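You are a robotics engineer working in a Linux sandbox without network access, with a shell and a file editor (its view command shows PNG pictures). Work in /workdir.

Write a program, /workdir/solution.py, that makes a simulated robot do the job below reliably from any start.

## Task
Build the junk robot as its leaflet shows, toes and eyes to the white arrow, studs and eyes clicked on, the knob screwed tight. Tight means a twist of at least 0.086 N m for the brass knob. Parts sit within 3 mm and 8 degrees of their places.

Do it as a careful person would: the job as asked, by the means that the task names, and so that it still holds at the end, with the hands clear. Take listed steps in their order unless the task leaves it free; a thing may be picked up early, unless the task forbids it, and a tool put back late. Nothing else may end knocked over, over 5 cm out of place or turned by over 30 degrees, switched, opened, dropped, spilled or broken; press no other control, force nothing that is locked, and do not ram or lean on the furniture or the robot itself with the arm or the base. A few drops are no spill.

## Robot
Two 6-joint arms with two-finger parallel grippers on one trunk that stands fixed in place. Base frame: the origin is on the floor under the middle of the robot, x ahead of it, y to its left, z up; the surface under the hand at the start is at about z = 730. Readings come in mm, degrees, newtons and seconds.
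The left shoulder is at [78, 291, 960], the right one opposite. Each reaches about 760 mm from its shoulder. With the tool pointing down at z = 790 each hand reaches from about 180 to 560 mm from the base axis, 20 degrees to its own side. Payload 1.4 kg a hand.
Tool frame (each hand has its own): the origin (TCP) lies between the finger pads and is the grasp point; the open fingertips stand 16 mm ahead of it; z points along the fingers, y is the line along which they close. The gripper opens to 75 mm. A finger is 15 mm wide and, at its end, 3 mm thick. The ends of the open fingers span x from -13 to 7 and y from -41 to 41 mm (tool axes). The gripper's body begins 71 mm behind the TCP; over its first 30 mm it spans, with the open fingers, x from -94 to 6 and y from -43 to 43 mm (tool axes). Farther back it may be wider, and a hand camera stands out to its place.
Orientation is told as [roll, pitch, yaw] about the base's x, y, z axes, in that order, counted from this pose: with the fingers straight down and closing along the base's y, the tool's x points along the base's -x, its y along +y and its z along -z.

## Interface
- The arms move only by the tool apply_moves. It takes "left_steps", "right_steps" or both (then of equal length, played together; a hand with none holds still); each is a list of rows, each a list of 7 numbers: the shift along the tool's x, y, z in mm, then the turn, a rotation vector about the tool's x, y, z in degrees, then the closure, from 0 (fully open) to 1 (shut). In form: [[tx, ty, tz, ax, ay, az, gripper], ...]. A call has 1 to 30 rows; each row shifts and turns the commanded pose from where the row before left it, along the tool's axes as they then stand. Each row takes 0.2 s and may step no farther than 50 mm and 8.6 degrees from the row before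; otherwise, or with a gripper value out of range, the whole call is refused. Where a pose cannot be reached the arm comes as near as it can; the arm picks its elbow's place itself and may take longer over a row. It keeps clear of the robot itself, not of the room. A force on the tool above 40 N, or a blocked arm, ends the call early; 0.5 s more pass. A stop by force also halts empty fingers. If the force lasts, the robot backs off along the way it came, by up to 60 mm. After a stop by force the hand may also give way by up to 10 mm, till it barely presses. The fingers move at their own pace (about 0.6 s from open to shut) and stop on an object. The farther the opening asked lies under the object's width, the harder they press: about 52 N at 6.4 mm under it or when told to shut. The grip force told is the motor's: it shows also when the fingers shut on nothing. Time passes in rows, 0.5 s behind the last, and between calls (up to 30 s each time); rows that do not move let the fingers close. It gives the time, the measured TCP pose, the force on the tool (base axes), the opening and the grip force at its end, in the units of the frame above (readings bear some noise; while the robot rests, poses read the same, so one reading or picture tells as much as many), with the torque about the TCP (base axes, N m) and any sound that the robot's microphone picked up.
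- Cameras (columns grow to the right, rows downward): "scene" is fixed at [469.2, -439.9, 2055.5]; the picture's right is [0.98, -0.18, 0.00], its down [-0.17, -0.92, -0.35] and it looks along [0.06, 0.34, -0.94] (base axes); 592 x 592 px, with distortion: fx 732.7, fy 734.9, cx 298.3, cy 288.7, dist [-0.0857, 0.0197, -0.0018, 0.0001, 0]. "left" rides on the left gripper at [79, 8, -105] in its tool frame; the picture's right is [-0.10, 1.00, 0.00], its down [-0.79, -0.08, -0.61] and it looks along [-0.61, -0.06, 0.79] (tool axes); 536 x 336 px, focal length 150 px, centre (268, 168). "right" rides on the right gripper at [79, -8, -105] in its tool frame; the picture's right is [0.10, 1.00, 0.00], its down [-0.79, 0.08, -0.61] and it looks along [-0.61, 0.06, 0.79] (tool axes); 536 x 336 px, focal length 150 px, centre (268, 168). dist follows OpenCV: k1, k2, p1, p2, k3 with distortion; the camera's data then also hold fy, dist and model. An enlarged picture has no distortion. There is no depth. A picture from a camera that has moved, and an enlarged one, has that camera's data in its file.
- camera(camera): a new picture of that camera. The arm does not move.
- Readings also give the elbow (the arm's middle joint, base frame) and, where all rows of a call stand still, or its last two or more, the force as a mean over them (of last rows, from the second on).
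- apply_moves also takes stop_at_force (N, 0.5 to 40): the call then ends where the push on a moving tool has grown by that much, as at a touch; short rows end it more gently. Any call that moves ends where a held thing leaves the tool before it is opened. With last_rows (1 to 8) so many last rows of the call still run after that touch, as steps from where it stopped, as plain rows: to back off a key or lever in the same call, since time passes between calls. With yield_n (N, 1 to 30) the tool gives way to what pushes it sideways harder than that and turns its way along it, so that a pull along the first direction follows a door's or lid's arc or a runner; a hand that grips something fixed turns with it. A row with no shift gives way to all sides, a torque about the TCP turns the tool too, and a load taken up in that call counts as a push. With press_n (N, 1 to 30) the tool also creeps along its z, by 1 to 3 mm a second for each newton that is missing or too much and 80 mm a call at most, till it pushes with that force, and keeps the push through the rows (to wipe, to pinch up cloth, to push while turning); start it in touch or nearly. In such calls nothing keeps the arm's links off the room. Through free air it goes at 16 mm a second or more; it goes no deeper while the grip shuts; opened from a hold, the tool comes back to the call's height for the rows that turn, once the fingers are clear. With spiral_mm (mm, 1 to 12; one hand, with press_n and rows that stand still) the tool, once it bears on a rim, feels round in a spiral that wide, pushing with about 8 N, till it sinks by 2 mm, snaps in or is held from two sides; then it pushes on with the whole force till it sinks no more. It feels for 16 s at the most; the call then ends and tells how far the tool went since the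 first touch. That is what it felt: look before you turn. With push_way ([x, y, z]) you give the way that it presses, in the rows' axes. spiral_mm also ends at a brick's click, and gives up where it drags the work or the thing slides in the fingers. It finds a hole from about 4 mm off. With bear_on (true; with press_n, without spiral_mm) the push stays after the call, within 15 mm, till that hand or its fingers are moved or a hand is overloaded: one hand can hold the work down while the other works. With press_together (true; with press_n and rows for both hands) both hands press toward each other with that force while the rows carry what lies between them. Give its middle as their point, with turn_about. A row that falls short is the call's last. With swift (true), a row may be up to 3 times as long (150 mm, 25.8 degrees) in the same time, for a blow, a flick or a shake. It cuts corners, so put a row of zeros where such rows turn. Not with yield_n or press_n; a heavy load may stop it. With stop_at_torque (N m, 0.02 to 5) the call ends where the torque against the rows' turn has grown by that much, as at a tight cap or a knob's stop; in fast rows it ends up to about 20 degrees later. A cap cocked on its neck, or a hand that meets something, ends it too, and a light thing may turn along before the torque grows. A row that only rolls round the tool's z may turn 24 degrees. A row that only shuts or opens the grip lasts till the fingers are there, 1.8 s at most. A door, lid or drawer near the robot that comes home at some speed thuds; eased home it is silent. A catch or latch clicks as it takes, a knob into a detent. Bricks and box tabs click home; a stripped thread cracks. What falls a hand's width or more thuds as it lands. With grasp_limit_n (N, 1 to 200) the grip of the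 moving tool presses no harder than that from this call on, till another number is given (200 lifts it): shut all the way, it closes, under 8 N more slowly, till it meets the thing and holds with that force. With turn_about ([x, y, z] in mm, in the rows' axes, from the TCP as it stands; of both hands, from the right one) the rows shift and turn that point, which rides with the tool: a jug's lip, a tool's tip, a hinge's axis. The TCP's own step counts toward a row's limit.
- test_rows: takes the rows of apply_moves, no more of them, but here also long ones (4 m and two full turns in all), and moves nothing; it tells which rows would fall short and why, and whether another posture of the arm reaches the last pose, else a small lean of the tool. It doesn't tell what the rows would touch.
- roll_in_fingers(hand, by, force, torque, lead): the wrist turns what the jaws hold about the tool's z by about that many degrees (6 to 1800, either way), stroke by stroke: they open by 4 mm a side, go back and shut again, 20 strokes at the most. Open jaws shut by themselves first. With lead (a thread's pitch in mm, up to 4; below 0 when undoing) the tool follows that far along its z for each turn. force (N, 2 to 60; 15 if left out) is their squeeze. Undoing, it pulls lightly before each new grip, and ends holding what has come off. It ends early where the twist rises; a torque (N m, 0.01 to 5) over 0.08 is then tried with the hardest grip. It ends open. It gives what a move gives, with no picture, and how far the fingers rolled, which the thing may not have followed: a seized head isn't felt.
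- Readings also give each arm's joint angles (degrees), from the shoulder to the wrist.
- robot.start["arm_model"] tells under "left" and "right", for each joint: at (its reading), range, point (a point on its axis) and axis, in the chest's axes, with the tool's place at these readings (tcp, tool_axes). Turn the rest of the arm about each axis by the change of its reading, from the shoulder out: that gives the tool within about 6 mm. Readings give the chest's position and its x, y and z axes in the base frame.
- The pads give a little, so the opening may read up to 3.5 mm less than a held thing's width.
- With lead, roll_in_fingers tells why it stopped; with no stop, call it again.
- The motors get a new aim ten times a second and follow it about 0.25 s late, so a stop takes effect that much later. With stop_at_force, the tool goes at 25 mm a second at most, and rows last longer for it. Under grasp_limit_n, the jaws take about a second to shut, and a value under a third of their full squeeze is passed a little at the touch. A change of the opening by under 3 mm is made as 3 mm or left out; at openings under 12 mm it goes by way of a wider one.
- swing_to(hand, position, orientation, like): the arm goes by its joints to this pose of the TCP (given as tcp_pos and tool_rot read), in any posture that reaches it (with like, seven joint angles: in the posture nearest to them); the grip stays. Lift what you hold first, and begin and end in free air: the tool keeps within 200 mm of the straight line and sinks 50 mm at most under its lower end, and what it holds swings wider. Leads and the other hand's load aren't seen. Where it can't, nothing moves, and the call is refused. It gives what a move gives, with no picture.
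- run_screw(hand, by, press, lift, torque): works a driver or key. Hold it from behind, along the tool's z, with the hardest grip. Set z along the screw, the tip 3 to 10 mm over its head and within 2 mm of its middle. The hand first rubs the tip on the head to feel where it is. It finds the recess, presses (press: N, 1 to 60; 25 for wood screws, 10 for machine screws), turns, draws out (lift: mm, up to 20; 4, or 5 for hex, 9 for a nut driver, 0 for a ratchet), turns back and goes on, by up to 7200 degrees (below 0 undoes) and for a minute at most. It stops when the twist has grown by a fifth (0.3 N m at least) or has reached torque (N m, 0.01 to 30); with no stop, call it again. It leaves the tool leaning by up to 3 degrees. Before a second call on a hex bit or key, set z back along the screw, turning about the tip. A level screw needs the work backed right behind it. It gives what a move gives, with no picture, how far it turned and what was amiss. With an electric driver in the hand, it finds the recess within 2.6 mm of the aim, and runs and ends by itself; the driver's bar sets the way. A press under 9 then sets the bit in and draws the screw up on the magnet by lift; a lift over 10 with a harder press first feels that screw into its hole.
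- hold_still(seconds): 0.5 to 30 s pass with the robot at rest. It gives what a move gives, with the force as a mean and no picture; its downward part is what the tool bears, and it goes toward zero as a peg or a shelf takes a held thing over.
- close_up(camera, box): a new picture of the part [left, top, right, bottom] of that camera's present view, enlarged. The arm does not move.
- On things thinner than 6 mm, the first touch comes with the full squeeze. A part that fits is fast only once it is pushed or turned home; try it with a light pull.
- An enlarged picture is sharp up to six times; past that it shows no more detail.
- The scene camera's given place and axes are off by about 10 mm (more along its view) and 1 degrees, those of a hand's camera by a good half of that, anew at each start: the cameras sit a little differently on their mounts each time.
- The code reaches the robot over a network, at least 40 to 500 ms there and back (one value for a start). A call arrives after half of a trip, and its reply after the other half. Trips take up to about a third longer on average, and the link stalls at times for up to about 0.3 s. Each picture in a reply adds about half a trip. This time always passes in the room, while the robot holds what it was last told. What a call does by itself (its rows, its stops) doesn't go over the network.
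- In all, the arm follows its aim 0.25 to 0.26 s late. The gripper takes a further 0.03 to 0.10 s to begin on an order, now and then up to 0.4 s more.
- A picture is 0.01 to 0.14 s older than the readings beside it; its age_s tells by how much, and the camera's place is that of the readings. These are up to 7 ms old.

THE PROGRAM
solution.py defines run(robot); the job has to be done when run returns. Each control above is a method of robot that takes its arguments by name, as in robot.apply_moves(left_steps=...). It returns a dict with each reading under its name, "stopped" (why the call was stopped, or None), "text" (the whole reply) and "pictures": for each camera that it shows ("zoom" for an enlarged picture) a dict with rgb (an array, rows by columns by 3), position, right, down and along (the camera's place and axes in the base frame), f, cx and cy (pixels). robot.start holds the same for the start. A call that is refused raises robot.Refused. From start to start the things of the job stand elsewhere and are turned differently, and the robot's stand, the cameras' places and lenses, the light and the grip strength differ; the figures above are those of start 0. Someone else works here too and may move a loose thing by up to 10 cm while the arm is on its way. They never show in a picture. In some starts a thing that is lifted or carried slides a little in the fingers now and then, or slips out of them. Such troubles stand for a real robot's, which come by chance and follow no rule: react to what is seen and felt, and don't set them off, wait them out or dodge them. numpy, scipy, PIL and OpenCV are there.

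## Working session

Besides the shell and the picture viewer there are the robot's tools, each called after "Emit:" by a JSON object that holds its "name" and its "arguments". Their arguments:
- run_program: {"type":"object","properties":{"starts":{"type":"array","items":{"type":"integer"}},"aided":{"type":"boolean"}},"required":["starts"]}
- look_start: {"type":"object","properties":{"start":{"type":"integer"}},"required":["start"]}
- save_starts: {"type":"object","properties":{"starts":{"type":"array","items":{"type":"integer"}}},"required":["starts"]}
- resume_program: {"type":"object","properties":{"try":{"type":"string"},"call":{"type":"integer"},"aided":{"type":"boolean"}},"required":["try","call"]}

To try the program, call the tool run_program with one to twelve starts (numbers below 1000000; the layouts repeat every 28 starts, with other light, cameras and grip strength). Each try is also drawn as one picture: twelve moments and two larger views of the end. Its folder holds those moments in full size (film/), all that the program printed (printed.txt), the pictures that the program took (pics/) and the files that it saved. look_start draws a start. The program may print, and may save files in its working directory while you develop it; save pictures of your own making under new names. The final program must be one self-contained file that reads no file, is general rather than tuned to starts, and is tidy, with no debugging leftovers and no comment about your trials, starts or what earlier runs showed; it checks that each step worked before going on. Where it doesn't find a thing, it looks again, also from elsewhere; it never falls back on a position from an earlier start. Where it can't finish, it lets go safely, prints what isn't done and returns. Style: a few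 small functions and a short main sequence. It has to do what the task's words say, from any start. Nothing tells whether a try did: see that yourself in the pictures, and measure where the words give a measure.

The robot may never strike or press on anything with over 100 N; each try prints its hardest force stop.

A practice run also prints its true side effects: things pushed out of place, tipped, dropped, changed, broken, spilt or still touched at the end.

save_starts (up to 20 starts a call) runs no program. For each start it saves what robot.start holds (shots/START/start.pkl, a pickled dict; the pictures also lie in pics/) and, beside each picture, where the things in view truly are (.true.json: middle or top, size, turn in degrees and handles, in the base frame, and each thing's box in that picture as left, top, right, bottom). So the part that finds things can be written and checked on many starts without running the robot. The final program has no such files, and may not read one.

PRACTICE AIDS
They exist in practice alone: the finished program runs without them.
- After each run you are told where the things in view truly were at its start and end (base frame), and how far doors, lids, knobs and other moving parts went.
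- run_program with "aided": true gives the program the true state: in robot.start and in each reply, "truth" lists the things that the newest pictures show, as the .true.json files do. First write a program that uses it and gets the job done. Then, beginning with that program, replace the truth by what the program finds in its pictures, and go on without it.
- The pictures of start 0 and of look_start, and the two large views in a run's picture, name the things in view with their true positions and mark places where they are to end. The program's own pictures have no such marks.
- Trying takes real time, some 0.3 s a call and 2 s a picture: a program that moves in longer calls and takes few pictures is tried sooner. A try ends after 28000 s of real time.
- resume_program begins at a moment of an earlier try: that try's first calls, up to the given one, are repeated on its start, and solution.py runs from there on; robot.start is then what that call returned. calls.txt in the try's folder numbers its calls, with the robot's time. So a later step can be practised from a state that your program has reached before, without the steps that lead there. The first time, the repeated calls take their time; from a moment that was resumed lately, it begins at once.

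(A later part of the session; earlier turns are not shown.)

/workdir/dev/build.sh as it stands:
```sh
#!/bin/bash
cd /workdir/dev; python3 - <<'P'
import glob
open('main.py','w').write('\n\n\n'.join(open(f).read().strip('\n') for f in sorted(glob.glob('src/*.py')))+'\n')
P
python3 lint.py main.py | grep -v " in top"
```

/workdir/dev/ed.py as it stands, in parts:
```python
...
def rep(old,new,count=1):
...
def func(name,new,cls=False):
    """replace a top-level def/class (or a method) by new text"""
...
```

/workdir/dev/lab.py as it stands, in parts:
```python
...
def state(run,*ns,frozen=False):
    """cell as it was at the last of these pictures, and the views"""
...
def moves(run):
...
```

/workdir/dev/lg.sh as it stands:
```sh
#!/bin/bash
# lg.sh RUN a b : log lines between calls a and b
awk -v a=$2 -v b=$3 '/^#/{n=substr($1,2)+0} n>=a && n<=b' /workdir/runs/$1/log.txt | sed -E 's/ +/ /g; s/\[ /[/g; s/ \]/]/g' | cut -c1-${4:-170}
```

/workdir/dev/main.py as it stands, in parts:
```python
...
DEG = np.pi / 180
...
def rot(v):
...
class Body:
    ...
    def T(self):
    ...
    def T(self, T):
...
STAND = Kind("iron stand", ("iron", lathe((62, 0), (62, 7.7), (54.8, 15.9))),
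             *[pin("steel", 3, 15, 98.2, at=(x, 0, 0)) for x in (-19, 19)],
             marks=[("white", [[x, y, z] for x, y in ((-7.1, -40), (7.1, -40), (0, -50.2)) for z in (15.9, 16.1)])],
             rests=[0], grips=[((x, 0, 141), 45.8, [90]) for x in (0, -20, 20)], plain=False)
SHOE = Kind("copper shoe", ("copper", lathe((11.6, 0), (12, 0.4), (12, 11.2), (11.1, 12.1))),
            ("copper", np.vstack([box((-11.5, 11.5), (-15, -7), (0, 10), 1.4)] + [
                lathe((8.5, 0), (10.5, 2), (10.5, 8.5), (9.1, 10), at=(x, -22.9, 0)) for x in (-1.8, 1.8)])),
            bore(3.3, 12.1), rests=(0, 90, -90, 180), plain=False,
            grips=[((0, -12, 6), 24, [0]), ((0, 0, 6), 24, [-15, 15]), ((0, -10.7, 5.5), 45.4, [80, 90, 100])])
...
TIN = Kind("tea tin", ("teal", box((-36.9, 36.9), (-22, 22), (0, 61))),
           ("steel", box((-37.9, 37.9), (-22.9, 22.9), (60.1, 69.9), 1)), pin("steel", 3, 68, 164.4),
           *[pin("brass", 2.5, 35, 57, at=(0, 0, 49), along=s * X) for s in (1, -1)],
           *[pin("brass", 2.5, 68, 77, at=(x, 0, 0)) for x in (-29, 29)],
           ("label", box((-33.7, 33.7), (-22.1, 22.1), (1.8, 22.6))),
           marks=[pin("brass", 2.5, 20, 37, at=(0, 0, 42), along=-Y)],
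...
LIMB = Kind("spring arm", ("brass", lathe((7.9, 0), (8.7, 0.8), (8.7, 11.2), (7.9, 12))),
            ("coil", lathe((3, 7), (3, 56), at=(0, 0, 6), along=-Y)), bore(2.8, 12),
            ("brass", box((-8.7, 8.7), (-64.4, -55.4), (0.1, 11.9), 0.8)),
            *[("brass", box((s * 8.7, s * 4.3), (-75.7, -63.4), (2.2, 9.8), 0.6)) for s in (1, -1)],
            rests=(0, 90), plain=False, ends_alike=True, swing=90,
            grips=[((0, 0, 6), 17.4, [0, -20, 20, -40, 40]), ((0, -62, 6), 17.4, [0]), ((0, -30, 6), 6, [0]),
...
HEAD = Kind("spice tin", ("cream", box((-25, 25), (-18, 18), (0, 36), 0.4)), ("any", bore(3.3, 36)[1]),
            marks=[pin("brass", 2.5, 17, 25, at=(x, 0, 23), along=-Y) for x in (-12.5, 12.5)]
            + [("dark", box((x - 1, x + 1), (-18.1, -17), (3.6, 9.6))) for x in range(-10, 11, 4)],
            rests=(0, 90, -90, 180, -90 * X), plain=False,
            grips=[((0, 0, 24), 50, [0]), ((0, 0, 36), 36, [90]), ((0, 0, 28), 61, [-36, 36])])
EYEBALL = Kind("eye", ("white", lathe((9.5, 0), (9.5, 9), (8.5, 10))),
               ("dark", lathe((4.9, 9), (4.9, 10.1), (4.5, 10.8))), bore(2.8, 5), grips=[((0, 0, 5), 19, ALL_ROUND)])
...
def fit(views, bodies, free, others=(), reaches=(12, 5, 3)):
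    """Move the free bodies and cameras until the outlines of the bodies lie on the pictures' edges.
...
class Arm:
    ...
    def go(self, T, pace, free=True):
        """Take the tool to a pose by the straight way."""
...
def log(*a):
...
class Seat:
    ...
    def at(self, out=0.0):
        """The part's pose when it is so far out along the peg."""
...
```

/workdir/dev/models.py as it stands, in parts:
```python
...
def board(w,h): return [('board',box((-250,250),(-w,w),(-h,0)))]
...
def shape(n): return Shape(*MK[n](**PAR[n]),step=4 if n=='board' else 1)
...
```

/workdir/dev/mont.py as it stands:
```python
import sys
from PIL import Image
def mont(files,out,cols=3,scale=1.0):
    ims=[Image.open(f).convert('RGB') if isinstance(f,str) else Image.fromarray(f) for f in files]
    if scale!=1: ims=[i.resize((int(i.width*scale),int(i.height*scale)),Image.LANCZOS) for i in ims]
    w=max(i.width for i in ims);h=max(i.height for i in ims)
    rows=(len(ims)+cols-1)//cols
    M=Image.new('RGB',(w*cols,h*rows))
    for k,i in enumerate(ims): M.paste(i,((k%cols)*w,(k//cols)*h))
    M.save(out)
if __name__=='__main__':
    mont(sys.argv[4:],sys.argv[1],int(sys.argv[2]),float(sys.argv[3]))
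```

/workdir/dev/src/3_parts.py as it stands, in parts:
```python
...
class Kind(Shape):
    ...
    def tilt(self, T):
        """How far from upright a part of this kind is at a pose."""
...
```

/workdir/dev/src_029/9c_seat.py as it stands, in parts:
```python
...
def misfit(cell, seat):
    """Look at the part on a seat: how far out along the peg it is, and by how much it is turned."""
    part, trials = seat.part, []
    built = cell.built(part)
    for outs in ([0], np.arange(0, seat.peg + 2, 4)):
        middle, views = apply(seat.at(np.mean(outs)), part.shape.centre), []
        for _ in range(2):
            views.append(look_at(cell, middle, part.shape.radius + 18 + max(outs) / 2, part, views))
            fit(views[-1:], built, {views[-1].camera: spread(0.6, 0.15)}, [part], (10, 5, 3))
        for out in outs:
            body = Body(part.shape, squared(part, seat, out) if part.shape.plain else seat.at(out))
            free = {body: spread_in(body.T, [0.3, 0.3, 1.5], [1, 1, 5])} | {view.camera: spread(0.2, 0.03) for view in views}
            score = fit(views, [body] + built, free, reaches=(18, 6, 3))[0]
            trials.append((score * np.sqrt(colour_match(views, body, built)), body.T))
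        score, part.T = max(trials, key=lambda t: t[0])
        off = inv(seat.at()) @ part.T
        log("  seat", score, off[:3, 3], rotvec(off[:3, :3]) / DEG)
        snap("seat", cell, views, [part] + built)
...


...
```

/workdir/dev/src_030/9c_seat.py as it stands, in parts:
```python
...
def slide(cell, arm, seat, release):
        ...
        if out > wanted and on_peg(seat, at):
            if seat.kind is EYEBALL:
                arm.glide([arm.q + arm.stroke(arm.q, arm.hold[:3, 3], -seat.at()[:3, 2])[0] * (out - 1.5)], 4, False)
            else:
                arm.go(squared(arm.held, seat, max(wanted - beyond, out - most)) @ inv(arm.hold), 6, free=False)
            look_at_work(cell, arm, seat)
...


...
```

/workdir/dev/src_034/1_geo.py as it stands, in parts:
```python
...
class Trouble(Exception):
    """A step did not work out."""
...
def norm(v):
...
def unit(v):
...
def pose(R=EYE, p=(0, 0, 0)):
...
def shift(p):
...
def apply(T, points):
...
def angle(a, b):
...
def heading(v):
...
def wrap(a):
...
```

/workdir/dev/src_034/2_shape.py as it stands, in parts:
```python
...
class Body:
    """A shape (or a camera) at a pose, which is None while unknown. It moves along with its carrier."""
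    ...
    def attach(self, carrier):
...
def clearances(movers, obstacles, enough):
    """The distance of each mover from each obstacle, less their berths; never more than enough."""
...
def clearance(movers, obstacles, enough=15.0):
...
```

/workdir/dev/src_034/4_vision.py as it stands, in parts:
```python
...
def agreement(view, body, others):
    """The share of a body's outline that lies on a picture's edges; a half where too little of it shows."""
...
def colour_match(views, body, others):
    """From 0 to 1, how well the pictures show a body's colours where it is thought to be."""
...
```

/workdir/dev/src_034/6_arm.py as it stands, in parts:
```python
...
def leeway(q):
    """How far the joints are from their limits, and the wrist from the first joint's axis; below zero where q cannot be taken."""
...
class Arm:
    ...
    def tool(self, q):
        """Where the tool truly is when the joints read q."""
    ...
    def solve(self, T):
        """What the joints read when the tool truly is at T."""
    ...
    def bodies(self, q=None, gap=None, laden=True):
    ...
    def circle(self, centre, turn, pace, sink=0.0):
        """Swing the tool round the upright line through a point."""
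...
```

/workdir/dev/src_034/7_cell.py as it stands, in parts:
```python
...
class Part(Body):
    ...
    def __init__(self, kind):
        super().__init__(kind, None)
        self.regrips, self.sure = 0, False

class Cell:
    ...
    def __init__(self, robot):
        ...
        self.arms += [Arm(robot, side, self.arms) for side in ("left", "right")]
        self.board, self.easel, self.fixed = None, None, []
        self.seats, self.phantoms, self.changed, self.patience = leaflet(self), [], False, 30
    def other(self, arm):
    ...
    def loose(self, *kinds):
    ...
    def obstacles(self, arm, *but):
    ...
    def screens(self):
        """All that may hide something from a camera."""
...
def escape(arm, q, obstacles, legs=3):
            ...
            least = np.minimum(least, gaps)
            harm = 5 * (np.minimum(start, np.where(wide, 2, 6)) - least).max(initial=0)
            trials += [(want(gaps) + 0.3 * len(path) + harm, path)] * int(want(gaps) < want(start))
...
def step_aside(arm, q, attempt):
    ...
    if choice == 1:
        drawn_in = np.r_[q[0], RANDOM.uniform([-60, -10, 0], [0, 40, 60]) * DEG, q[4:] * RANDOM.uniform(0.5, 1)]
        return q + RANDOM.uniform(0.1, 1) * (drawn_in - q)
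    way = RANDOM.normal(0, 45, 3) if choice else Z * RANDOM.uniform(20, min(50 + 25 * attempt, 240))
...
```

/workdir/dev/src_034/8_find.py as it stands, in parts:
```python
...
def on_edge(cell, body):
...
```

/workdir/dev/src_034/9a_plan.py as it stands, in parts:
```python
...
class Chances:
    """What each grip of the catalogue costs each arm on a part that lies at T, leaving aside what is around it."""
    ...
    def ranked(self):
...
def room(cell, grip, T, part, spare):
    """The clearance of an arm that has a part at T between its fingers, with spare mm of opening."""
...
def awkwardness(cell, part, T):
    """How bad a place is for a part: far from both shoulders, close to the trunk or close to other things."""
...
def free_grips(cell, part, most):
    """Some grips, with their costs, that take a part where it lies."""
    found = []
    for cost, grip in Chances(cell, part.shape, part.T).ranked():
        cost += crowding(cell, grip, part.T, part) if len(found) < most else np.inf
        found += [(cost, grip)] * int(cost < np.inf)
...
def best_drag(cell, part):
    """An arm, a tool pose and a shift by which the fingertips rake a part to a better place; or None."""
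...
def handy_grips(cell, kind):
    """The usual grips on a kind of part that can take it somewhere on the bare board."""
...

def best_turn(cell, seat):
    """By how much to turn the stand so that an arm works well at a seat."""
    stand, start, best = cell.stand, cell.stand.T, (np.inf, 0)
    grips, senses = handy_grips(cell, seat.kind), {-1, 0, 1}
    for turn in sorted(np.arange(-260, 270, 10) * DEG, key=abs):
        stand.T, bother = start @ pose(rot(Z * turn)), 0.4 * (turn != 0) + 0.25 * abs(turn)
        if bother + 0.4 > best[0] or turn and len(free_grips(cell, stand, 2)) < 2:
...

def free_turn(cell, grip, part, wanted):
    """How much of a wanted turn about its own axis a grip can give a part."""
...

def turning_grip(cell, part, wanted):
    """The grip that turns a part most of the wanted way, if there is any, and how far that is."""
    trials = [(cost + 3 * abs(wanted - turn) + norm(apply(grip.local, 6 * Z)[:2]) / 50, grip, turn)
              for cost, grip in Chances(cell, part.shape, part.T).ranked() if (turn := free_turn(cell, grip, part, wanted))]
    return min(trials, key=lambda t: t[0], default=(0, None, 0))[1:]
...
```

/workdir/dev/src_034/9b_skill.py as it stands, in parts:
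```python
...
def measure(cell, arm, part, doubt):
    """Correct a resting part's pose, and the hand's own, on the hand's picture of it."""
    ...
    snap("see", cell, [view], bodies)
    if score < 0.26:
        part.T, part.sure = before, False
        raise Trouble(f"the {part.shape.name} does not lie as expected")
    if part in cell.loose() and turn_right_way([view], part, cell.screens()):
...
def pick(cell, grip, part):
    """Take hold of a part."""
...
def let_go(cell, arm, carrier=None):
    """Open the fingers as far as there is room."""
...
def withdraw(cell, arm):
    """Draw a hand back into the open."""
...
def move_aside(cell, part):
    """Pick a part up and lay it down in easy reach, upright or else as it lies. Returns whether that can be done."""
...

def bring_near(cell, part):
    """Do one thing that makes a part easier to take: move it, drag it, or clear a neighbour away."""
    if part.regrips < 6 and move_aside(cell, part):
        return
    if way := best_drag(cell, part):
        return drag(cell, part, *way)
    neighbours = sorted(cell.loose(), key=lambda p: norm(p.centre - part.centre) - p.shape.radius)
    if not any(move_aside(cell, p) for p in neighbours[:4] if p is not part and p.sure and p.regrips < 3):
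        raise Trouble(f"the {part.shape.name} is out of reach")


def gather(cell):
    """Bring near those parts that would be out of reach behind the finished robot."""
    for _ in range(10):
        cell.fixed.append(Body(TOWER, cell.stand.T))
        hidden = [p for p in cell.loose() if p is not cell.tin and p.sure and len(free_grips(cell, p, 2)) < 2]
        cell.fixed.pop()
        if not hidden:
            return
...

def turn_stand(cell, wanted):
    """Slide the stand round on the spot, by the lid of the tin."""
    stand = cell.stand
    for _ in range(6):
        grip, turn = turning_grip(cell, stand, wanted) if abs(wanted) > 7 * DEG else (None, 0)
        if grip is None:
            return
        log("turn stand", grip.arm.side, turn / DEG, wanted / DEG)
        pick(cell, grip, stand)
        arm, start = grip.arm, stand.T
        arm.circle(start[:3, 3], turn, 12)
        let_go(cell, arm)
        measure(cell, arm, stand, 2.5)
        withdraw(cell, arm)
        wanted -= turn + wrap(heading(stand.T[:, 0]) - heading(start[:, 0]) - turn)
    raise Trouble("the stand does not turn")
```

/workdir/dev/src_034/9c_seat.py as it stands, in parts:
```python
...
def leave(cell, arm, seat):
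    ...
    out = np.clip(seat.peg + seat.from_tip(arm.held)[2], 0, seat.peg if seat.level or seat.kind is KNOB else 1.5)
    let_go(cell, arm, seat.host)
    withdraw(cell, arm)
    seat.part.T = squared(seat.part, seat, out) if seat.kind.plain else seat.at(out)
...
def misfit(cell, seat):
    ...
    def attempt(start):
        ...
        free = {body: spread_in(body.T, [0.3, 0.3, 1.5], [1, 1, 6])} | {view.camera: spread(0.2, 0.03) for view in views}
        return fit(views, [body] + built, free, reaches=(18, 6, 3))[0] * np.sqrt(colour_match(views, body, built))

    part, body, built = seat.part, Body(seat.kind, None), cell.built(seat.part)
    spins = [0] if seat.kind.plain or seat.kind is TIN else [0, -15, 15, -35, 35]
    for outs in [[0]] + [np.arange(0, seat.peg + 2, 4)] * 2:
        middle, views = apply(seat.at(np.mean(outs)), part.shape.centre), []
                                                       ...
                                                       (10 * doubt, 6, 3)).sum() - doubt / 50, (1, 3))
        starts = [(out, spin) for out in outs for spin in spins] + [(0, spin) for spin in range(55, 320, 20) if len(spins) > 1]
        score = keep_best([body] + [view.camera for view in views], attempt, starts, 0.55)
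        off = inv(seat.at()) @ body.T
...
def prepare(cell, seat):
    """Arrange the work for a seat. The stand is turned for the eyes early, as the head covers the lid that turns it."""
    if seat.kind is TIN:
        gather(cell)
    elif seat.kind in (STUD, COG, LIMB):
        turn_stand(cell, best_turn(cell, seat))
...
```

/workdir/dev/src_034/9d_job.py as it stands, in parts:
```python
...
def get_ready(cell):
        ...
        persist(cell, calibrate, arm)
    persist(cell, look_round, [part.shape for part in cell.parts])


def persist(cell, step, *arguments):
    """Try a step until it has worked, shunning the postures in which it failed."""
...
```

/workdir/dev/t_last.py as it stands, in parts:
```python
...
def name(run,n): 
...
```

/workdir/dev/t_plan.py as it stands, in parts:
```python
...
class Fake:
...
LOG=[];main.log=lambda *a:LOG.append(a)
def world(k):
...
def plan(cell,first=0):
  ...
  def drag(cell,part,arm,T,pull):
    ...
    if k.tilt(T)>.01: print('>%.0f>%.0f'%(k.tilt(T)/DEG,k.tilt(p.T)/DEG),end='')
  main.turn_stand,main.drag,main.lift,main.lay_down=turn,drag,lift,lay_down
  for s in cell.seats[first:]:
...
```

```bash
cd /workdir; for d in runs/034_start*; do echo "$(basename $d): $(grep '!!' $d/log.txt | sed 's/!! Trying again: //; s/ the / /g' | cut -c1-60 | tr '\n' ';' | cut -c1-1100)"; done; cat dev/ed.py; cat dev/smoke.py; cat dev/t_turn.py; cat dev/t_eye.py
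```

```text
034_start147: 
034_start150: #241 left arm falls short;#877 right arm would pass its limits;#1267 no eye is in sight;#1322 no eye is in sight;#1378 no eye is in sight;#1432 no eye is in sight;#1486 no eye is in sight;#1539 no eye is in sight;#1594 no eye is in sight;#1647 no eye is in sight;#1647 !! GAVE UP eye;
034_start151: #237 left arm falls short;#263 left arm falls short;
034_start153: #807 left arm has met something;#1580 spring arm is not between fingers;
034_start159: #792 iron stand does not lie as expected;#895 spring arm does not lie as expected;#996 stopped in row 6 (left hand): held thing left tool; com;#1393 brass knob does not lie as expected;#1419 brass knob does not lie as expected;#1446 brass knob does not lie as expected;#1472 brass knob does not lie as expected;#1501 brass knob does not lie as expected;#1529 brass knob does not lie as expected;#1556 brass knob does not lie as expected;#1586 brass knob cannot be seated as it is held;#1586 !! GAVE UP brass knob;#1593 stopped in row 8 (right hand): held thing left tool; c;
034_start163: #212 copper shoe cannot be seated as it is held;#317 stopped in row 12 (right hand): held thing left tool; c;#727 shoulder stud does not lie as expected;#1088 no way to take spring arm;#1224 spring arm is out of reach;#1252 spring arm is out of reach;#1266 spring arm is out of reach;#1278 spring arm is out of reach;#1290 spring arm is out of reach;#1302 spring arm is out of reach;#1314 spring arm is out of reach;#1314 !! GAVE UP spring arm;#1362 iron stand does not lie as expected;#2104 spring arm is out of reach;#2117 spring arm is out of reach;#2129 spring arm is out of reach;#2141 spring arm is out of reach;#2153 spring arm is out of reach;#2165 spring arm is out of reach;#2177 spring arm is out of reach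;#2189 spring arm is out of reach;#2189 !! GAVE UP spring arm;
034_start164: #543 no tea tin is in sight;#590 no tea tin is in sight;#896 spring arm does not lie as expected;#988 spring arm does not lie as expected;#1314 eye does not show on its peg;#1396 eye does not show on its peg;#1473 eye does not show on its peg;#1546 eye does not show on its peg;#1623 eye does not show on its peg;#1672 left arm falls short;#1699 !! GAVE UP eye;#1730 stopped in row 4 (left hand): force on tool passed its;
034_start165: #292 copper shoe is not home;#390 copper shoe is not home;#492 copper shoe is not home;#608 copper shoe is not home;#657 !! GAVE UP copper shoe;
034_start166: #152 stopped in row 7 (left hand): held thing left tool; com;#242 copper shoe does not lie as expected;#554 stopped in row 8 (left hand): held thing left tool; com;#785 stopped in row 6 (right hand): held thing left tool; co;#1600 spring arm is not between fingers;#1632 spring arm does not lie as expected;
034_start167: #202 stopped in row 8 (left hand): held thing left tool; com;#646 tea tin lies other way round;#661 tea tin lies other way round;#801 tea tin does not lie as expected;#1114 no free way for right arm;#1840 spring arm does not lie as expected;
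import glob,re
def rep(old,new,count=1):
    hits=[f for f in sorted(glob.glob('/workdir/dev/src/*.py')) if old in open(f).read()]
    assert len(hits)==1,(old,hits)
    s=open(hits[0]).read();assert count==0 or s.count(old)==count,(old,s.count(old));open(hits[0],'w').write(s.replace(old,new))
def func(name,new,cls=False):
    """replace a top-level def/class (or a method) by new text"""
    ind='    ' if cls else ''
    pat=re.compile(r'^'+ind+r'(def|class) '+name+r'\b.*?(?=^(?:'+(r'    \S|' if cls else '')+r'\S)|\Z)',re.S|re.M)
    hits=[f for f in sorted(glob.glob('/workdir/dev/src/*.py')) if pat.search(open(f).read())]
    assert len(hits)==1,(name,hits)
    s=open(hits[0]).read();assert len(pat.findall(s))==1,name
    open(hits[0],'w').write(pat.sub(lambda m:(new.strip('\n')+('\n\n' if cls else '\n\n\n')) if new else '',s))
"""kinematic fake robot that shows the believed world: catches python errors"""
from t_plan import *
import lab
RGB={n:tuple(float(x) for x in np.clip(np.exp(np.array([c[0],0,c[1]])-(c[0]+c[1])/3+np.clip((c[3]+c[4])/2,-1.5,1))*140-12,0,255)) for n,c in COLOURS.items()}
class Sim:
    Refused=KeyError
    def __init__(s,k):
        s.cell=world(k);s.start=Fake(k).start;s.q={a.side:a.q for a in s.cell.arms};s.c=dict(s.q);s.gap=dict(left=75,right=75);s.last={}
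    def reply(s,**k):
        r=dict(heard="snap"*int(min(s.gap.values())<3 or any(46<g<47 for g in s.gap.values())),stopped=None,text='',clock=0,**k)
        for a in s.cell.arms:
            T=frames(s.q[a.side])[-1];r.update({a.side+'_tcp_pos':T[:3,3]+a.shoulder,a.side+'_tool_rot':Rotation.from_matrix(T[:3,:3]@DOWN).as_euler('xyz',degrees=True),a.side+'_finger_gap':s.gap[a.side],a.side+'_contact_force':[0,0,0],a.side+'_moment':[0,0,.2],a.side+'_grasp_force':0})
        return r
    def swing_to(s,hand,**k): s.c[hand]=s.q[hand];return s.reply()
    def hold_still(s,**k): return s.reply()
    def apply_moves(s,**k):
        for a in s.cell.arms:
            for r in k.get(a.side+'_steps',[]):
                r=np.array(r);assert norm(r[:3])<50 and norm(r[3:6])<8.6 and 0<=r[6]<=1,r
                c=s.c[a.side]=joints(frames(s.c[a.side])[-1]@pose(rot(r[3:6]*DEG),r[:3]));s.q[a.side]=np.clip(s.q[a.side],c-FRICTION,c+FRICTION);g=75*(1-r[6])
                if g<s.gap[a.side] and not a.held:
                    P=np.vstack([apply(inv(a.tool(s.q[a.side]))@p.T,p.shape.skin[:,:3]) for p in s.cell.resting()]);P=P[(abs(P[:,1])<s.gap[a.side]/2)&(P[:,2]<16)&(P[:,2]>-20)&(abs(P[:,0])<7)]
                    g=max(g,np.ptp(P[:,1]) if len(P) else 0)
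                if not a.held or g>s.gap[a.side]: s.gap[a.side]=g
        return s.reply()|({'stopped':'torque'} if k.get('stop_at_torque',0)>.11 else {})
    def close_up(s,camera,box):
        cam={'scene':s.cell.scene,'left':s.cell.arms[0].camera,'right':s.cell.arms[1].camera}[camera];z=cam.size[0]/(box[2]-box[0]);d=cam.data
        p=dict(rgb=np.full((*cam.size[::-1],3),(80,110,90),np.uint8),f=d['f']*z,cx=(d['cx']-box[0])*z,cy=(d['cy']-box[1])*z);v=View(p,cam)
        s.last.update({q:q.T for q in s.cell.parts if q.T is not None})
        paint(v,[s.cell.board],p['rgb'],RGB);paint(v,[b for b in s.cell.screens() if b is not s.cell.board]+[Body(q.shape,shift([-30,-20,0])@s.last[q]) for q in s.cell.parts if q.T is None],p['rgb'],RGB|{'any':(170,110,70)})
        return s.reply(pictures={'zoom':p})
_fit=main.fit
def fit(views,bodies,free,*a,**k):
    L=[b.local for b in free];r=_fit(views,bodies,free,*a,**k)
    if sys._getframe(1).f_code.co_name in('proposals','examine'): return r
    for b,l in zip(free,L): b.local=l
    return np.maximum(r,.9)
main.fit=fit;main.pupil_shown=main.heel_shown=lambda *a:0
_cm=main.colour_match
main.colour_match=lambda *a:_cm(*a) if sys._getframe(1).f_code.co_name in('credit','examine') else max(_cm(*a),.5)
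def fake(k):
    s=Sim(k);os.makedirs('/workdir/tmp/smoke',exist_ok=True);os.chdir('/workdir/tmp/smoke');bot=begin(s);main.snap=lambda*a:0;lab._rec=lambda x:0;main.log=lab._log
    for o in [s.cell.scene,*s.cell.arms,*[a.camera for a in s.cell.arms]]: o.robot=bot
    for a in s.cell.arms: park(s.cell,a)
    return s.cell
if __name__=='__main__':
    cell=fake(int(sys.argv[1]));seats=cell.seats;a,b=map(int,sys.argv[2:4])
    for s in seats[:a]: s.part=p=cell.loose(s.kind)[0];p.T=s.at();p.attach(s.host)
    cell.parts[5].sure=False;look_round(cell,[SHOE])
    _s=main.screw
    def screw(c,s): s.part.T=s.at(1);_s(c,s)
    main.screw=screw
    for s in agenda(seats)[a:b]: mount(cell,s)
    import resource;print(resource.getrusage(0).ru_maxrss//1024)
    print('smoke ok')
from lab import *
main.log=lambda*a:0
cell,v=state('034_start163',int(sys.argv[1]) if len(sys.argv)>1 else 916);st=cell.stand;T0=st.T;print(T0[:3,3],heading(T0[:,0])/DEG)
for p in cell.loose(): p.T=None
for dx in (0,20,40):
    for sense in (1,-1):
        o=[]
        for yaw in range(40,170,15):
            st.T=pose(rot(Z*yaw*DEG),T0[:3,3]-dx*unit((T0[:3,3]-cell.arms[0].shoulder)*[1,1,0]));g,t=turning_grip(cell,st,sense*60*DEG);o.append(f'{yaw}:{g.arm.side[0] if g else "-"}{t/DEG:.0f}/{len(free_grips(cell,st,9))}')
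        print(dx,*o,flush=True)
from lab import *
import re
np.set_printoptions(precision=1,suppress=True,linewidth=200)
for d in sorted(glob.glob(f'../runs/{sys.argv[1]}_*')):
    run=d.split('/')[-1];txt=open(d+'/log.txt').read();M=moves(run)
    for m in re.finditer(r'#(\d+) +lean (\S+)\n(?!#\d+ +work)',txt):
        n=int(m[1]);cell,v=state(run,n);arm=next(a for a in cell.arms if a.held);part=arm.held;seat=next(s for s in cell.seats[14:16] if not s.part)
        g=next(j for j in range(n,n+6) if j in M and M[j]['by']=='grip');w=M[g+1]
        gap=next((arm.gap+s for s in (18,12) if clearance(fingers(arm.T,arm.gap+s+3),cell.resting(part))>0),arm.gap+8)
        T0=arm.tool(M[g]['q0']);path=[w['q0']]+list(w['cmd']);T1=arm.tool(w['q1'])
        cl=[clearance(fingers(arm.tool(w['q0']+t*(w['q1']-w['q0'])),gap),[part],20) for t in np.linspace(0,.6,7)]
        print(run[9:],n,f'depth {-seat.from_tip(part)[2]:.1f} lean {m[2]} open {gap-arm.gap:.0f} y_up {T0[2,1]:.2f} spring',(inv(T0)@arm.tool(M[g]['q1']))[:3,3],'out',(inv(T0)@T1)[:3,3],np.array(cl),'FELL'*bool(re.search(f'#({g}|{g+1}|{g+2}) SOUND heard: thud',txt)))
```

```bash
cd /workdir/dev; cat > e_.py <<'E'
from ed import *
# 1 misfit
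rep("""        return fit(views, [body] + built, free, reaches=(18, 6, 3))[0] * np.sqrt(colour_match(views, body, built))
""","""        score = fit(views, [body] + built, free, reaches=(18, 6, 3))[0]
        return score * np.sqrt(colour_match(views, body, built)) - abs(start[1]) / 3000
""")
rep("""    spins = [0] if seat.kind.plain or seat.kind is TIN else [0, -15, 15, -35, 35]
""","""    most = {SHOE: 180, HEAD: 180, LIMB: 100}.get(seat.kind, 0)
    spins = [0] + [sense * spin for spin in range(15, most, 20) for sense in (-1, 1)]
""")
rep("""        starts = [(out, spin) for out in outs for spin in spins] + [(0, spin) for spin in range(55, 320, 20) if len(spins) > 1]
""","""        starts = [(out, spin) for out in outs for spin in spins[:5]] + [(0, spin) for spin in spins[5:]]
""")
# 2 measure
rep("self.regrips, self.sure = 0, False","self.regrips, self.doubts, self.sure = 0, 0, False")
rep("""    if score < 0.26:
        part.T, part.sure = before, False
""","""    if max(score, agreement(view, part, cell.screens()) - 0.04) < 0.26 - 0.04 * min(part.doubts, 3):
        part.T, part.sure, part.doubts = before, False, part.doubts + 1
""")
# 3 bring_near, fetch
func("bring_near",'''
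def bring_near(cell, part):
    """Do one thing that makes a part easier to take: move it, drag it, or clear a neighbour away."""
    def hinders(other):
        T, other.T = other.T, None
        takeable = free_grips(cell, part, 1) or best_drag(cell, part)
        other.T = T
        return bool(takeable)

    if part.regrips < 6 and move_aside(cell, part):
        return
    if way := best_drag(cell, part) or best_drag(cell, part):
        return drag(cell, part, *way)
    neighbours = sorted(cell.loose(), key=lambda p: norm(p.centre - part.centre) - p.shape.radius)[:4]
    neighbours = [p for p in neighbours if p is not part and p.sure and p.regrips < 3]
    if not any(move_aside(cell, p) for p in sorted(neighbours, key=hinders, reverse=True)):
        raise Trouble(f"the {part.shape.name} is out of reach")
''')
rep("""        if grip is None:
            bring_near(cell, part)
""","""        if grip is None and part.regrips > 1 and awkwardness(cell, part, part.T) + seat.kind.tilt(part.T) < 0.7:
            raise Trouble(f"no hand can seat the {seat.kind.name}")
        if grip is None:
            bring_near(cell, part)
""")
# 4 stand
func("free_turn",'''
def free_turn(cell, grip, part, wanted, pull):
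    """How much of a wanted turn about its own axis a grip can give a part, after a pull."""
    start, reached = part.T, 0
    for turn in [None] * any(pull) + [*np.linspace(0, wanted, int(abs(wanted) / (8 * DEG)) + 2)]:
        part.T = start if turn is None else shift(pull) @ start @ pose(rot(Z * turn))
        if leeway(grip.arm.solve(part.T @ grip.local)) < 3 * DEG or room(cell, grip, part.T, part, 14) < 2.5:
            break
        reached = turn
    part.T = start
    return reached or 0
''')
rep("def turning_grip(cell, part, wanted):","def turning_grip(cell, part, wanted, pull=0 * X):")
rep("""              for cost, grip in Chances(cell, part.shape, part.T).ranked() if (turn := free_turn(cell, grip, part, wanted))]""",
"""              for cost, grip in Chances(cell, part.shape, part.T).ranked()
              if (turn := free_turn(cell, grip, part, wanted, pull))]""")
rep('''def best_turn(cell, seat):''','''def drawn_in(cell):
    """The pull that brings a far stand nearer to the arms, as far as there is room; it stays within 40 mm of its first place."""
    inward = min(((arm.shoulder - cell.site) * [1, 1, 0] for arm in cell.arms), key=norm)
    pull = cell.site + unit(inward) * np.clip(norm(inward) - 440, 0, 40) - cell.stand.T[:3, 3]
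    for share in (1, 0.6, 0.3) * int(norm(pull) > 12):
        body = Body(STAND, shift(share * pull) @ cell.stand.T)
        if clearance([body], cell.loose()) > 8 and not on_edge(cell, body):
            return share * pull * [1, 1, 0]
    return 0 * X


def best_turn(cell, seat):''')
rep("""    grips, senses = handy_grips(cell, seat.kind), {-1, 0, 1}""","""    grips, senses, pull = handy_grips(cell, seat.kind), {-1, 0, 1}, drawn_in(cell)""")
rep("""        stand.T, bother = start @ pose(rot(Z * turn)), 0.4""","""        stand.T, bother = shift(pull * (turn != 0)) @ start @ pose(rot(Z * turn)), 0.4""")
func("turn_stand",'''
def turn_stand(cell, wanted):
    """Slide the stand round on the spot, by the lid of the tin."""
    stand = cell.stand
    for _ in range(6):
        plans = ((*turning_grip(cell, stand, wanted, pull), pull) for pull in (drawn_in(cell), 0 * X))
        grip, turn, pull = next((plan for plan in plans if plan[0]), [None] * 3) if abs(wanted) > 7 * DEG else [None] * 3
        if grip is None:
            return
        log("turn stand", grip.arm.side, turn / DEG, wanted / DEG, pull)
        pick(cell, grip, stand)
        arm, start = grip.arm, stand.T
        if any(pull):
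            arm.go(shift(pull) @ arm.T, 6, free=False)
        arm.circle(stand.T[:3, 3], turn, 12)
        let_go(cell, arm)
        measure(cell, arm, stand, 2.5)
        withdraw(cell, arm)
        wanted -= turn + wrap(heading(stand.T[:, 0]) - heading(start[:, 0]) - turn)
    raise Trouble("the stand does not turn")
''')
rep("self.board, self.easel, self.fixed = None, None, []","self.board, self.easel, self.site, self.fixed = None, None, None, []")
rep("""    persist(cell, look_round, [part.shape for part in cell.parts])
""","""    persist(cell, look_round, [part.shape for part in cell.parts])
""")
rep("""    if seat.kind is TIN:
        gather(cell)""","""    if seat.kind is TIN:
        cell.site = cell.stand.T[:3, 3]
        gather(cell)""")
# 6 eye
rep("np.where(wide, 2, 6)","np.where(wide, 2, 8)")
rep("""    let_go(cell, arm, seat.host)
""","""    if seat.kind is EYEBALL:
        arm.grip(0, grasp_limit_n=2)
    let_go(cell, arm, seat.host)
""")
E
python3 e_.py; bash build.sh; cat t_plan.py | head -60; ls ../shots | tr '\n' ' '
```

```text
SHADOW step_aside {'drawn_in'}
from lab import *
class Fake:
    def __init__(s,k): s.start=pickle.load(open(f'../shots/{k}/start.pkl','rb'))
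LOG=[];main.log=lambda *a:LOG.append(a)
def world(k):
  cell=Cell(Fake(k));find_board(cell);v=View(cell.scene.data,cell.scene);v.pixels=cell.scene.pixels;find_easel(cell,v)
  for t in json.load(open(glob.glob(f'../shots/{k}/**/*scene*.true.json',recursive=True)[0]))['things']:
    p=next(p for p in cell.parts if p.T is None and p.shape.name==t['name'].replace(' cotton',''));R=rot(Z*t['yaw']*DEG);c=np.array(t['centre'])
    if p.shape is not HEAD:
        l=apply(inv(cell.board.T),c);n=(abs(l[:2])-[250,165]).argmax();R=rot(np.cross(Z,cell.board.T[:3,n]*np.sign(l[n]))*t['tilt']*DEG)@R
    p.T=pose(R,c-R@p.shape.centre);settle(cell,p,c+Z*1000)
  for p in cell.parts:
    while p.T is None:
        T=cell.board.T@shift(RANDOM.uniform([-235,-150,0],[235,150,0]))
        if clearance([Body(p.shape,T)],cell.resting())>14 and T[0,3]>195: p.T=T
  for p in cell.parts: p.sure=True
  return cell

def plan(cell,first=0):
  st=cell.stand;t0=time.process_time()
  def turn(cell,w):
    while abs(w)>.05:
        g,t=turning_grip(cell,st,w);st.T=st.T@pose(rot(Z*t));w-=t;print(f'<{g.arm.side[0]}{t/DEG:.0f}>',end='')
  def drag(cell,part,arm,T,pull):
    part.T=shift(.85*pull)@part.T;settle(cell,part,part.centre+Z*1000);print(f'({part.shape.name[-3:]} {arm.side[0]}{norm(pull):.0f})',end='')
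  def lift(cell,g,part):
    g.arm.p=part;print(f'[{"" if part.shape is s.kind else part.shape.name[-3:]+" "}{g.arm.side[0]}{angle(g.local[:3,2],-Z)/DEG*np.sign(-g.local[2,0]):.0f}{"" if g.width==part.shape.grips[0][1] else "w%d"%g.width}]',end='')
  def lay_down(cell,arm,T):
    p=arm.p;up=T[2,:3];k=p.shape;p.regrips+=1
    ups=[rot(Z*(heading(up)-heading(r[2]))*k.plain)@r[2] for r in k.rests+[DOWN]*k.ends_alike+[rot(-Y*np.pi/2)]*(k is LIMB)];u=max(ups,key=lambda u:u@up)
    p.T=T@about(k.centre,unit(np.cross(up,u))*-angle(up,u));settle(cell,p,p.centre+Z*1000)
    if k.tilt(T)>.01: print('>%.0f>%.0f'%(k.tilt(T)/DEG,k.tilt(p.T)/DEG),end='')
  main.turn_stand,main.drag,main.lift,main.lay_down=turn,drag,lift,lay_down
  for s in cell.seats[first:]:
    print(s.kind.name.split()[-1],end='')
    try:
      prepare(cell,s);part=fetch(cell,s).arm.p
      if LOG[-1][1]>1.5: print('%.1f'%LOG[-1][1],end='')
    except Trouble as e: print('FAIL',e,end='');part=cell.loose(s.kind)[0];Pk(open(f'/workdir/tmp/fail.pkl','wb')).dump((0,(cell,s)))
    part.T=s.at();part.attach(s.host);print(end=' ',flush=True)
  print('cpu %.0f'%(time.process_time()-t0))
if __name__=='__main__':
 for k in eval(sys.argv[1]):
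  print('start',k,end=': ');plan(world(k))
0 1 10 100 11 12 13 14 15 16 17 18 19 2 20 21 22 23 28 29 3 30 31 32 33 34 35 36 37 38 39 4 40 41 42 43 44 45 46 47 48 49 5 50 51 56 57 58 59 6 60 61 7 72 8 9 
```

```bash
cd /workdir/dev; sed -i 's/drawn_in = np.r_/tucked = np.r_/; s/(drawn_in - q)/(tucked - q)/' src/7_cell.py; bash build.sh
cat > t_turn2.py <<'E'
from t_plan import *
def check(k):
    cell=world(k);st=cell.stand;seats=cell.seats;t0=time.process_time()
    for s in seats[:7]: s.part=p=cell.loose(s.kind)[0];p.T=s.at();p.attach(s.host)
    cell.site=st.T[:3,3];print(k,'d %.0f'%min(norm((a.shoulder-cell.site)[:2]) for a in cell.arms),end=': ')
    def turn(cell,w):
        for _ in range(6):
            if abs(w)<7*DEG: return
            g,t,pull=next((p for p in((*turning_grip(cell,st,w,pull),pull) for pull in (drawn_in(cell),0*X)) if p[0]),[None]*3)
            if g is None: print('<STUCK %.0f>'%(w/DEG),end='');return
            st.T=shift(.8*pull)@st.T@pose(rot(Z*t));w-=t;print(f'<{g.arm.side[0]}{t/DEG:.0f}'+(f' p{norm(pull):.0f}' if any(pull) else '')+'>',end='')
    main.turn_stand=turn
    for s in seats[7:13]:
        prepare(cell,s);print(s.kind.name[-3:],'%.1f'%[l for l in LOG if l[0]=='  best turn'][-1][1],end=' ',flush=True)
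        s.part=p=cell.loose(s.kind)[0];p.T=s.at();p.attach(s.host)
    print('cpu %.0f'%(time.process_time()-t0))
for k in eval(sys.argv[1]): check(k)
E
(timeout 560 python3 t_turn2.py "[23,17,19,15,12,10,1,2,3,4,5,8]" > ../tmp/tt_a.txt 2>&1 &) ; sleep 1; echo ok
```

```text
ok
```

Emit:
{"name": "save_starts", "arguments": {"starts": [52,53,54,55]}}

```text
shots/52: start.pkl, pics/000_scene.true.json, pics/000_right.true.json, pics/000_left.true.json
shots/53: start.pkl, pics/000_scene.true.json, pics/000_right.true.json, pics/000_left.true.json
shots/54: start.pkl, pics/000_scene.true.json, pics/000_right.true.json, pics/000_left.true.json
shots/55: start.pkl, pics/000_scene.true.json, pics/000_right.true.json, pics/000_left.true.json
```

```bash
cd /workdir/dev; bash lg.sh 034_start164 470 600 150 | grep -v "  sees\|  trim\|  work" | head -50; bash lg.sh 034_start164 1699 1740 200; cat mv.py
```

```text
#471 sees 0.54 0.78 [-0.45 0.08 0. -0. 0. -0.14]
#477 trim 5 [0.62 -0.45 0.24]
#478 gap 20.5 22 [0.4 -1. 0.7]
#480 hold 0.38 [-1.86 -0.36 2.28 -0.52 2.02 0.33]
#480 mounting 0.38 0
#485 hold 0.49 [-0.24 -0.17 0.27 1.19 0.01 -0.18]
#489 work 0.55 [-0.78 0.35 13.28] [-1.31 0.25 -0.] [-0.5 1.5 -0.8]
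#492 trim 3 [-0.29 -0.08 -0.31]
#494 work 0.56 [3.81 1.85 12.59] [-1.96 -0.56 0.] [0.3 -0.5 -0.9]
#494 trim 0 [-0.46 0.37 -1.02]
#497 work 0.53 [-0.38 -0.68 -4.72] [-1.64 1.65 -0.] [1.9 -0.3 0.7]
#500 work 0.48 [0.03 -0.02 -22.26] [-0.41 -0.75 0.] [2. 0.1 1.2]
#503 work 0.51 [-0.14 0.24 -35.43] [0.36 -1.51 0.] [2.1 -1.2 -0.1]
#513 seat 0.5 [-0.21 0.22 0.01] [0.46 0.05 2.6]
#513 == ckpt clock 986 cpu 138 real 1276
#513 ==== seat 6 tea tin
#515 take spring arm left lean 45.0 [618.68 104.09 748.07]
#522 sees 0.69 0.83 [-0.26 0.07 0. -0. 0. -0.1]
#524 sees 0.66 0.77 [0.18 0.2 0. -0. 0. -0.11]
#531 trim 6 [-0.73 -0.71 0.02]
#532 gap 16.8 17.4 [-2.6 0.1 0.1]
#534 hold 0.61 [0.72 0.02 -1.3 -1.41 0.34 -0.33]
#539 hold 0.62 [-0.46 0.09 -0.12 1.12 -3.67 0.75]
#540 laid [-1.54 0.73 -0.16 0.44 0.38 -0.09] [-1. -0.2 -0.9]
#543 sees 0.65 0.79 [1.13 0.17 0. 0. 0. -0.6]
#543 !! Trying again: no tea tin is in sight
#590 !! Trying again: no tea tin is in sight
#1699 !! GAVE UP eye
#1699 == ckpt clock 3372 cpu 468 real 3855
#1699 ==== seat 13 spice tin
#1719 seat 0.56 [0.76 -0.58 0.18] [-0.24 -0.18 -4.29]
#1719 == ckpt clock 3415 cpu 473 real 3887
#1719 ==== seat 16 bell dome
#1721 plan 0.58
#1721 take bell dome left lean 22.5 [244.87 352.9 753.1]
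#1725 sees 0.65 0.66 [0.99 -0.84 -0. -0. 0. 1.43]
#1727 sees 0.65 0.68 [-0.21 0.1 -0. -0. 0. -0.25]
#1730 !! Trying again: stopped in row 4 (left hand): the force on the tool passed its limit at 40 N (the readings are from after the stop); the commanded pose is now the measured one
from lab import *
np.set_printoptions(precision=2,suppress=True,linewidth=200)
def moves(run):
    f=open(f'/workdir/runs/{run}/moves.pkl','rb');o=[]
    while 1:
        try:o.append(pickle.load(f))
        except EOFError: return o
if __name__=='__main__':
  a,b=map(int,sys.argv[2:4])
  for m in moves(sys.argv[1]):
    if a<=m['n']<=b:
        if m['by']=='glide': print(m['n'],m['side'][0],'G',len(m['cmd']),'want',(m['goal'][0]-m['q0'])/DEG,'miss',(m['q1']-m['goal'][0])/DEG,'lag',(m['cmd'][-2]-m['q1'])/DEG,m['f'])
        elif m['by']=='nudge' and len(sys.argv)>4: print(m['n'],m['side'][0],'N  want',(m['cmd'][1]-m['q0']-m['lead'].mean(0))/DEG,'got',(m['q1']-m['q0'])/DEG,'pulse',(m['cmd'][0]-m['q0'])/DEG,m['f'])
```

```bash
cd /workdir/dev; bash lg.sh 034_start164 0 130 130 | grep -i "tin\|found\|exam" | head -30;  bash lg.sh 034_start164 591 660 150 | head; python3 - <<'E'
from lab import *
np.set_printoptions(precision=1,suppress=True,linewidth=200)
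M=moves('034_start164')
for n in range(1722,1735):
    if n in M: m=M[n];print(n,m['by'],len(m['cmd']),m['q0']/DEG,(m['cmd'][-1]-m['q0'])/DEG,(m['q1']-m['q0'])/DEG,m['f'])
cell,v=state('034_start164',1727);a=cell.arms[0];d=next(p for p in cell.parts if p.shape is DOME)
q=M[1728]['q1'];print(a.tool(q)[:3,3],d.centre,apply(inv(cell.board.T),d.centre),angle(d.T[:3,2],Z)/DEG)
ob=cell.obstacles(a);G=clearances(a.bodies(q),ob,30);print(G.min(1));print([(getattr(o.shape,'name',i),round(g,1)) for i,(o,g) in enumerate(zip(ob,G.min(0))) if g<30])
E
grep -n "^1729\|^1730\|^1728" ../runs/034_start164/calls.txt | cut -c1-300
```

```text
#24 found spring arm 0.7 [618.68 104.09 748.07] 0.1 True
#24 found spring arm 0.67 [503.2 120.03 748.08] 0.4 True
#24 found iron stand 0.63 [404.89 212.72 791.1] 0.0 True
#24 found spice tin 0.63 [538.64 189.15 760.1] 0.0 True
#24 found copper shoe 0.72 [566.63 34.85 748.15] 0.0 False
#24 found shoulder stud 0.68 [302.29 167.9 748.05] 0.0 True
#24 found shoulder stud 0.67 [285.92 123.58 748.05] 0.0 True
#24 found brass knob 0.63 [500.89 47.46 753.05] 0.0 True
#24 found red reel 0.62 [505.72 -13. 758.1] 0.0 True
#24 found red reel 0.62 [365.22 108.35 758.1] 0.0 True
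#24 found eye 0.54 [455.08 -40.88 747.45] 0.0 True
#24 found red cog 0.54 [515.5 257.99 748.1] 0.0 True
#90 found china bead 0.55 [319.69 61.37 749.1] 0.0 False
#90 found china bead 0.52 [258.95 249.03 749.1] 0.0 False
#90 found eye 0.48 [405.99 -67.14 747.45] 0.0 False
#97 examined copper shoe 0.64 [566.17 34.85 748.62] [-0.46 0. 0.47]
#103 examined china bead 0.54 [318.7 61.68 750.44] [-1. 0.31 1.34]
#109 examined china bead 0.58 [258.06 249.43 750.15] [-0.89 0.39 1.05]
#116 examined eye 0.52 [405.53 -67.43 748.51] [-0.46 -0.29 1.06]
#116 found collar cog 0.32 [437.77 325.02 748.1] 0.0 False
#122 examined collar cog 0.52 [437.72 324.89 747.91] [-0.05 -0.13 -0.19]
#125 found blue bead 0.61 [234.63 109.33 749.1] 0.0 False
#125 found copper shoe 0.47 [232. 187.92 748.15] 0.0 False
#618 marks [30.82 0.]
#618 found tea tin 0.44 [343.34 492.46 812.2] 0.0 False
#624 tried 39 [(' tin', 0.47, 0), (' tin', 0.46, 0), (' tin', 0.45, 0), (' tin', 0.22, 9), (' tin', 0.16, 29), (' tin', 0.13, 0)]
#624 examined tea tin 0.47 [343.47 492.42 811.78] [0.13 -0.03 -0.42]
#624 marks [28.57 -13.64]
#624 plan 0.45
#624 take tea tin left lean 15.0 [343.47 492.42 812.2]
#629 sees 0.45 0.7 [0.03 0.2 -0. -0. -0. -0.01]
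#629 marks [29. -2.1]
#631 sees 0.48 0.7 [-0.05 0.18 -0. -0. -0. -0.05]
1722 glide 30 [ 75.  -25.3  25.   69.7   0.1  -0.3] [-53.2  30.   31.3 -40.7 -22.3  82.8] [-53.4  29.9  32.3 -40.9 -22.4  82.2] [ 0.8  0.2 -1.3]
1723 glide 5 [ 21.5   4.5  57.3  28.8 -22.2  81.9] [-0.8  2.2 -0.3 -3.   0.1 -0.5] [-0.8  2.5 -0.1 -3.   0.1 -0.7] [-0.5  1.2 -0.8]
1726 glide 6 [ 20.8   7.   57.2  25.9 -22.2  81.3] [-0.2  4.4  1.1 -6.3  0.1 -1.2] [-0.1  3.8  1.5 -5.6 -0.  -1.4] [-0.9 -0.1  0.6]
1733 glide 12 [ 20.7  13.3  59.   18.1 -21.9  80.3] [ 4.1 -8.4 -3.3 13.2  0.   4.6] [ 4.  -8.3 -3.2 13.2  0.1  4.8] [-0.1 -0.2  0.3]
1728:1728 3432.3 s apply_moves
1729:1729 3433.3 s swing_to
1730:1730 3434.4 s swing_toTraceback (most recent call last):
  File "<stdin>", line 7, in <module>
KeyError: 1728
```

```bash
cd /workdir/dev; bash lg.sh 034_start164 1731 1760 150 | head -14; ls ../runs/034_start164 | grep -v "^ck" ; cat ../runs/034_start164/printed.txt | tail -5 | cut -c1-400; python3 - <<'E'
from lab import *
np.set_printoptions(precision=1,suppress=True,linewidth=200)
M=moves('034_start164')
cell,v=state('034_start164',1727);a=cell.arms[0];d=next(p for p in cell.parts if p.shape is DOME)
print('tin local',apply(inv(cell.board.T),[343,492,742]))
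for q in (M[1726]['q1'],M[1733]['q0']):
  print(q/DEG,a.tool(q)[:3,3],d.centre,apply(inv(cell.board.T),d.centre),angle(d.T[:3,2],Z)/DEG)
  ob=cell.obstacles(a);G=clearances(a.bodies(q),ob,30);print(G.min(1));print([(getattr(o.shape,'name',i),round(g,1)) for i,(o,g) in enumerate(zip(ob,G.min(0))) if g<30])
for n in range(1733,1745):
    if n in M: m=M[n];print(n,m['by'],len(m['cmd']),m['q0']/DEG,(m['cmd'][-1]-m['q0'])/DEG,(m['q1']-m['q0'])/DEG,m['f'])
E
python3 mont.py ../tmp/m.png 2 1 ../runs/034_start164/ov/172[3-7]*.jpg; cat ../tmp/tt_a.txt
```

```text
#1745 plan 0.58
#1745 take bell dome left lean 22.5 [245.65 352.15 753.1]
#1749 sees 0.67 0.75 [0.05 0.53 -0. -0. 0. 1.66]
#1751 sees 0.66 0.68 [-0.08 -0.3 -0. -0. 0. -0.07]
#1752 trim 0 [-0.36 -0.76 0.11]
#1753 gap 42.2 44 [-0.3 0.4 0.4]
#1755 hold 0.62 [0.27 -0. -0.32 -0.16 0.04 0.54]
#1755 mounting 0.09 0
#1760 hold 0.66 [0. -0.05 0.07 0.38 0.34 0.42]
calls.txt
film
film.png
log.txt
moves.pkl
ov
pics
printed.txt
solution.py
st
#543 no tea tin is in sight; #590 no tea tin is in sight; #896 spring arm does not lie as expected; #988 spring arm does not lie as expected; #1314 eye does not show on its peg; #1396 eye does not show on its peg; #1473 eye does not show on its peg; #1546 eye does not show on its peg; #1623 eye does not show on its peg; #1672 left arm falls short; #1699 GAVE UP eye; #1730 stopped in row 4 (left ha
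done 26 cpu 566 real 6581 MB 218
tin local [-239.2  194.4    0. ]
[ 20.6  10.8  58.7  20.3 -22.2  79.8] [242.7 354.8 769.4] [245.9 352.1 753.1] [-211.8   26.3   11.1] 0.00011461255350454174
[ 9.8 11.  29.1 30.  27.5 30.  19.8]
[(0, np.float64(19.8)), (1, np.float64(10.7)), (3, np.float64(22.7)), ('bell dome', np.float64(9.8))]
[ 20.7  13.3  59.   18.1 -21.9  80.3] [241.2 355.5 760.4] [245.9 352.1 753.1] [-211.8   26.3   11.1] 0.00011461255350454174
[ 1.5  2.2 28.5 30.  27.5 30.  15.2]
[(0, np.float64(15.2)), (1, np.float64(1.5)), (3, np.float64(13.5)), ('bell dome', np.float64(8.8))]
1733 glide 12 [ 20.7  13.3  59.   18.1 -21.9  80.3] [ 4.1 -8.4 -3.3 13.2  0.   4.6] [ 4.  -8.3 -3.2 13.2  0.1  4.8] [-0.1 -0.2  0.3]
1735 glide 39 [ 24.6   5.   55.7  31.3 -21.8  85.1] [ 50.4 -29.8 -31.   38.5  21.8 -85. ] [ 50.5 -30.1 -30.7  38.4  22.  -84.6] [-0.3  0.2 -0.3]
1737 glide 56 [ 38.4  30.1  32.2 -51.4  51.9  -9.1] [-113.6  -55.2   -7.5  121.1  -51.9    9.1] [-114.2  -55.6   -7.6  121.   -52.1    9.1] [-2.  -0.2  0.2]
23 d 486: <l-100>tud 1.4 tud 0.3 <l100>cog 1.4 <l-120>arm 1.7 <l30>arm 1.3 <l90>cog 1.4 cpu 30
17 d 527: tud 0.4 <l-30>tud 1.2 <l50>cog 1.2 arm 0.9 <l-40>arm 1.5 <l40>cog 1.1 cpu 18
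19 d 425: tud 0.5 tud 0.3 <r30>cog 1.2 
```

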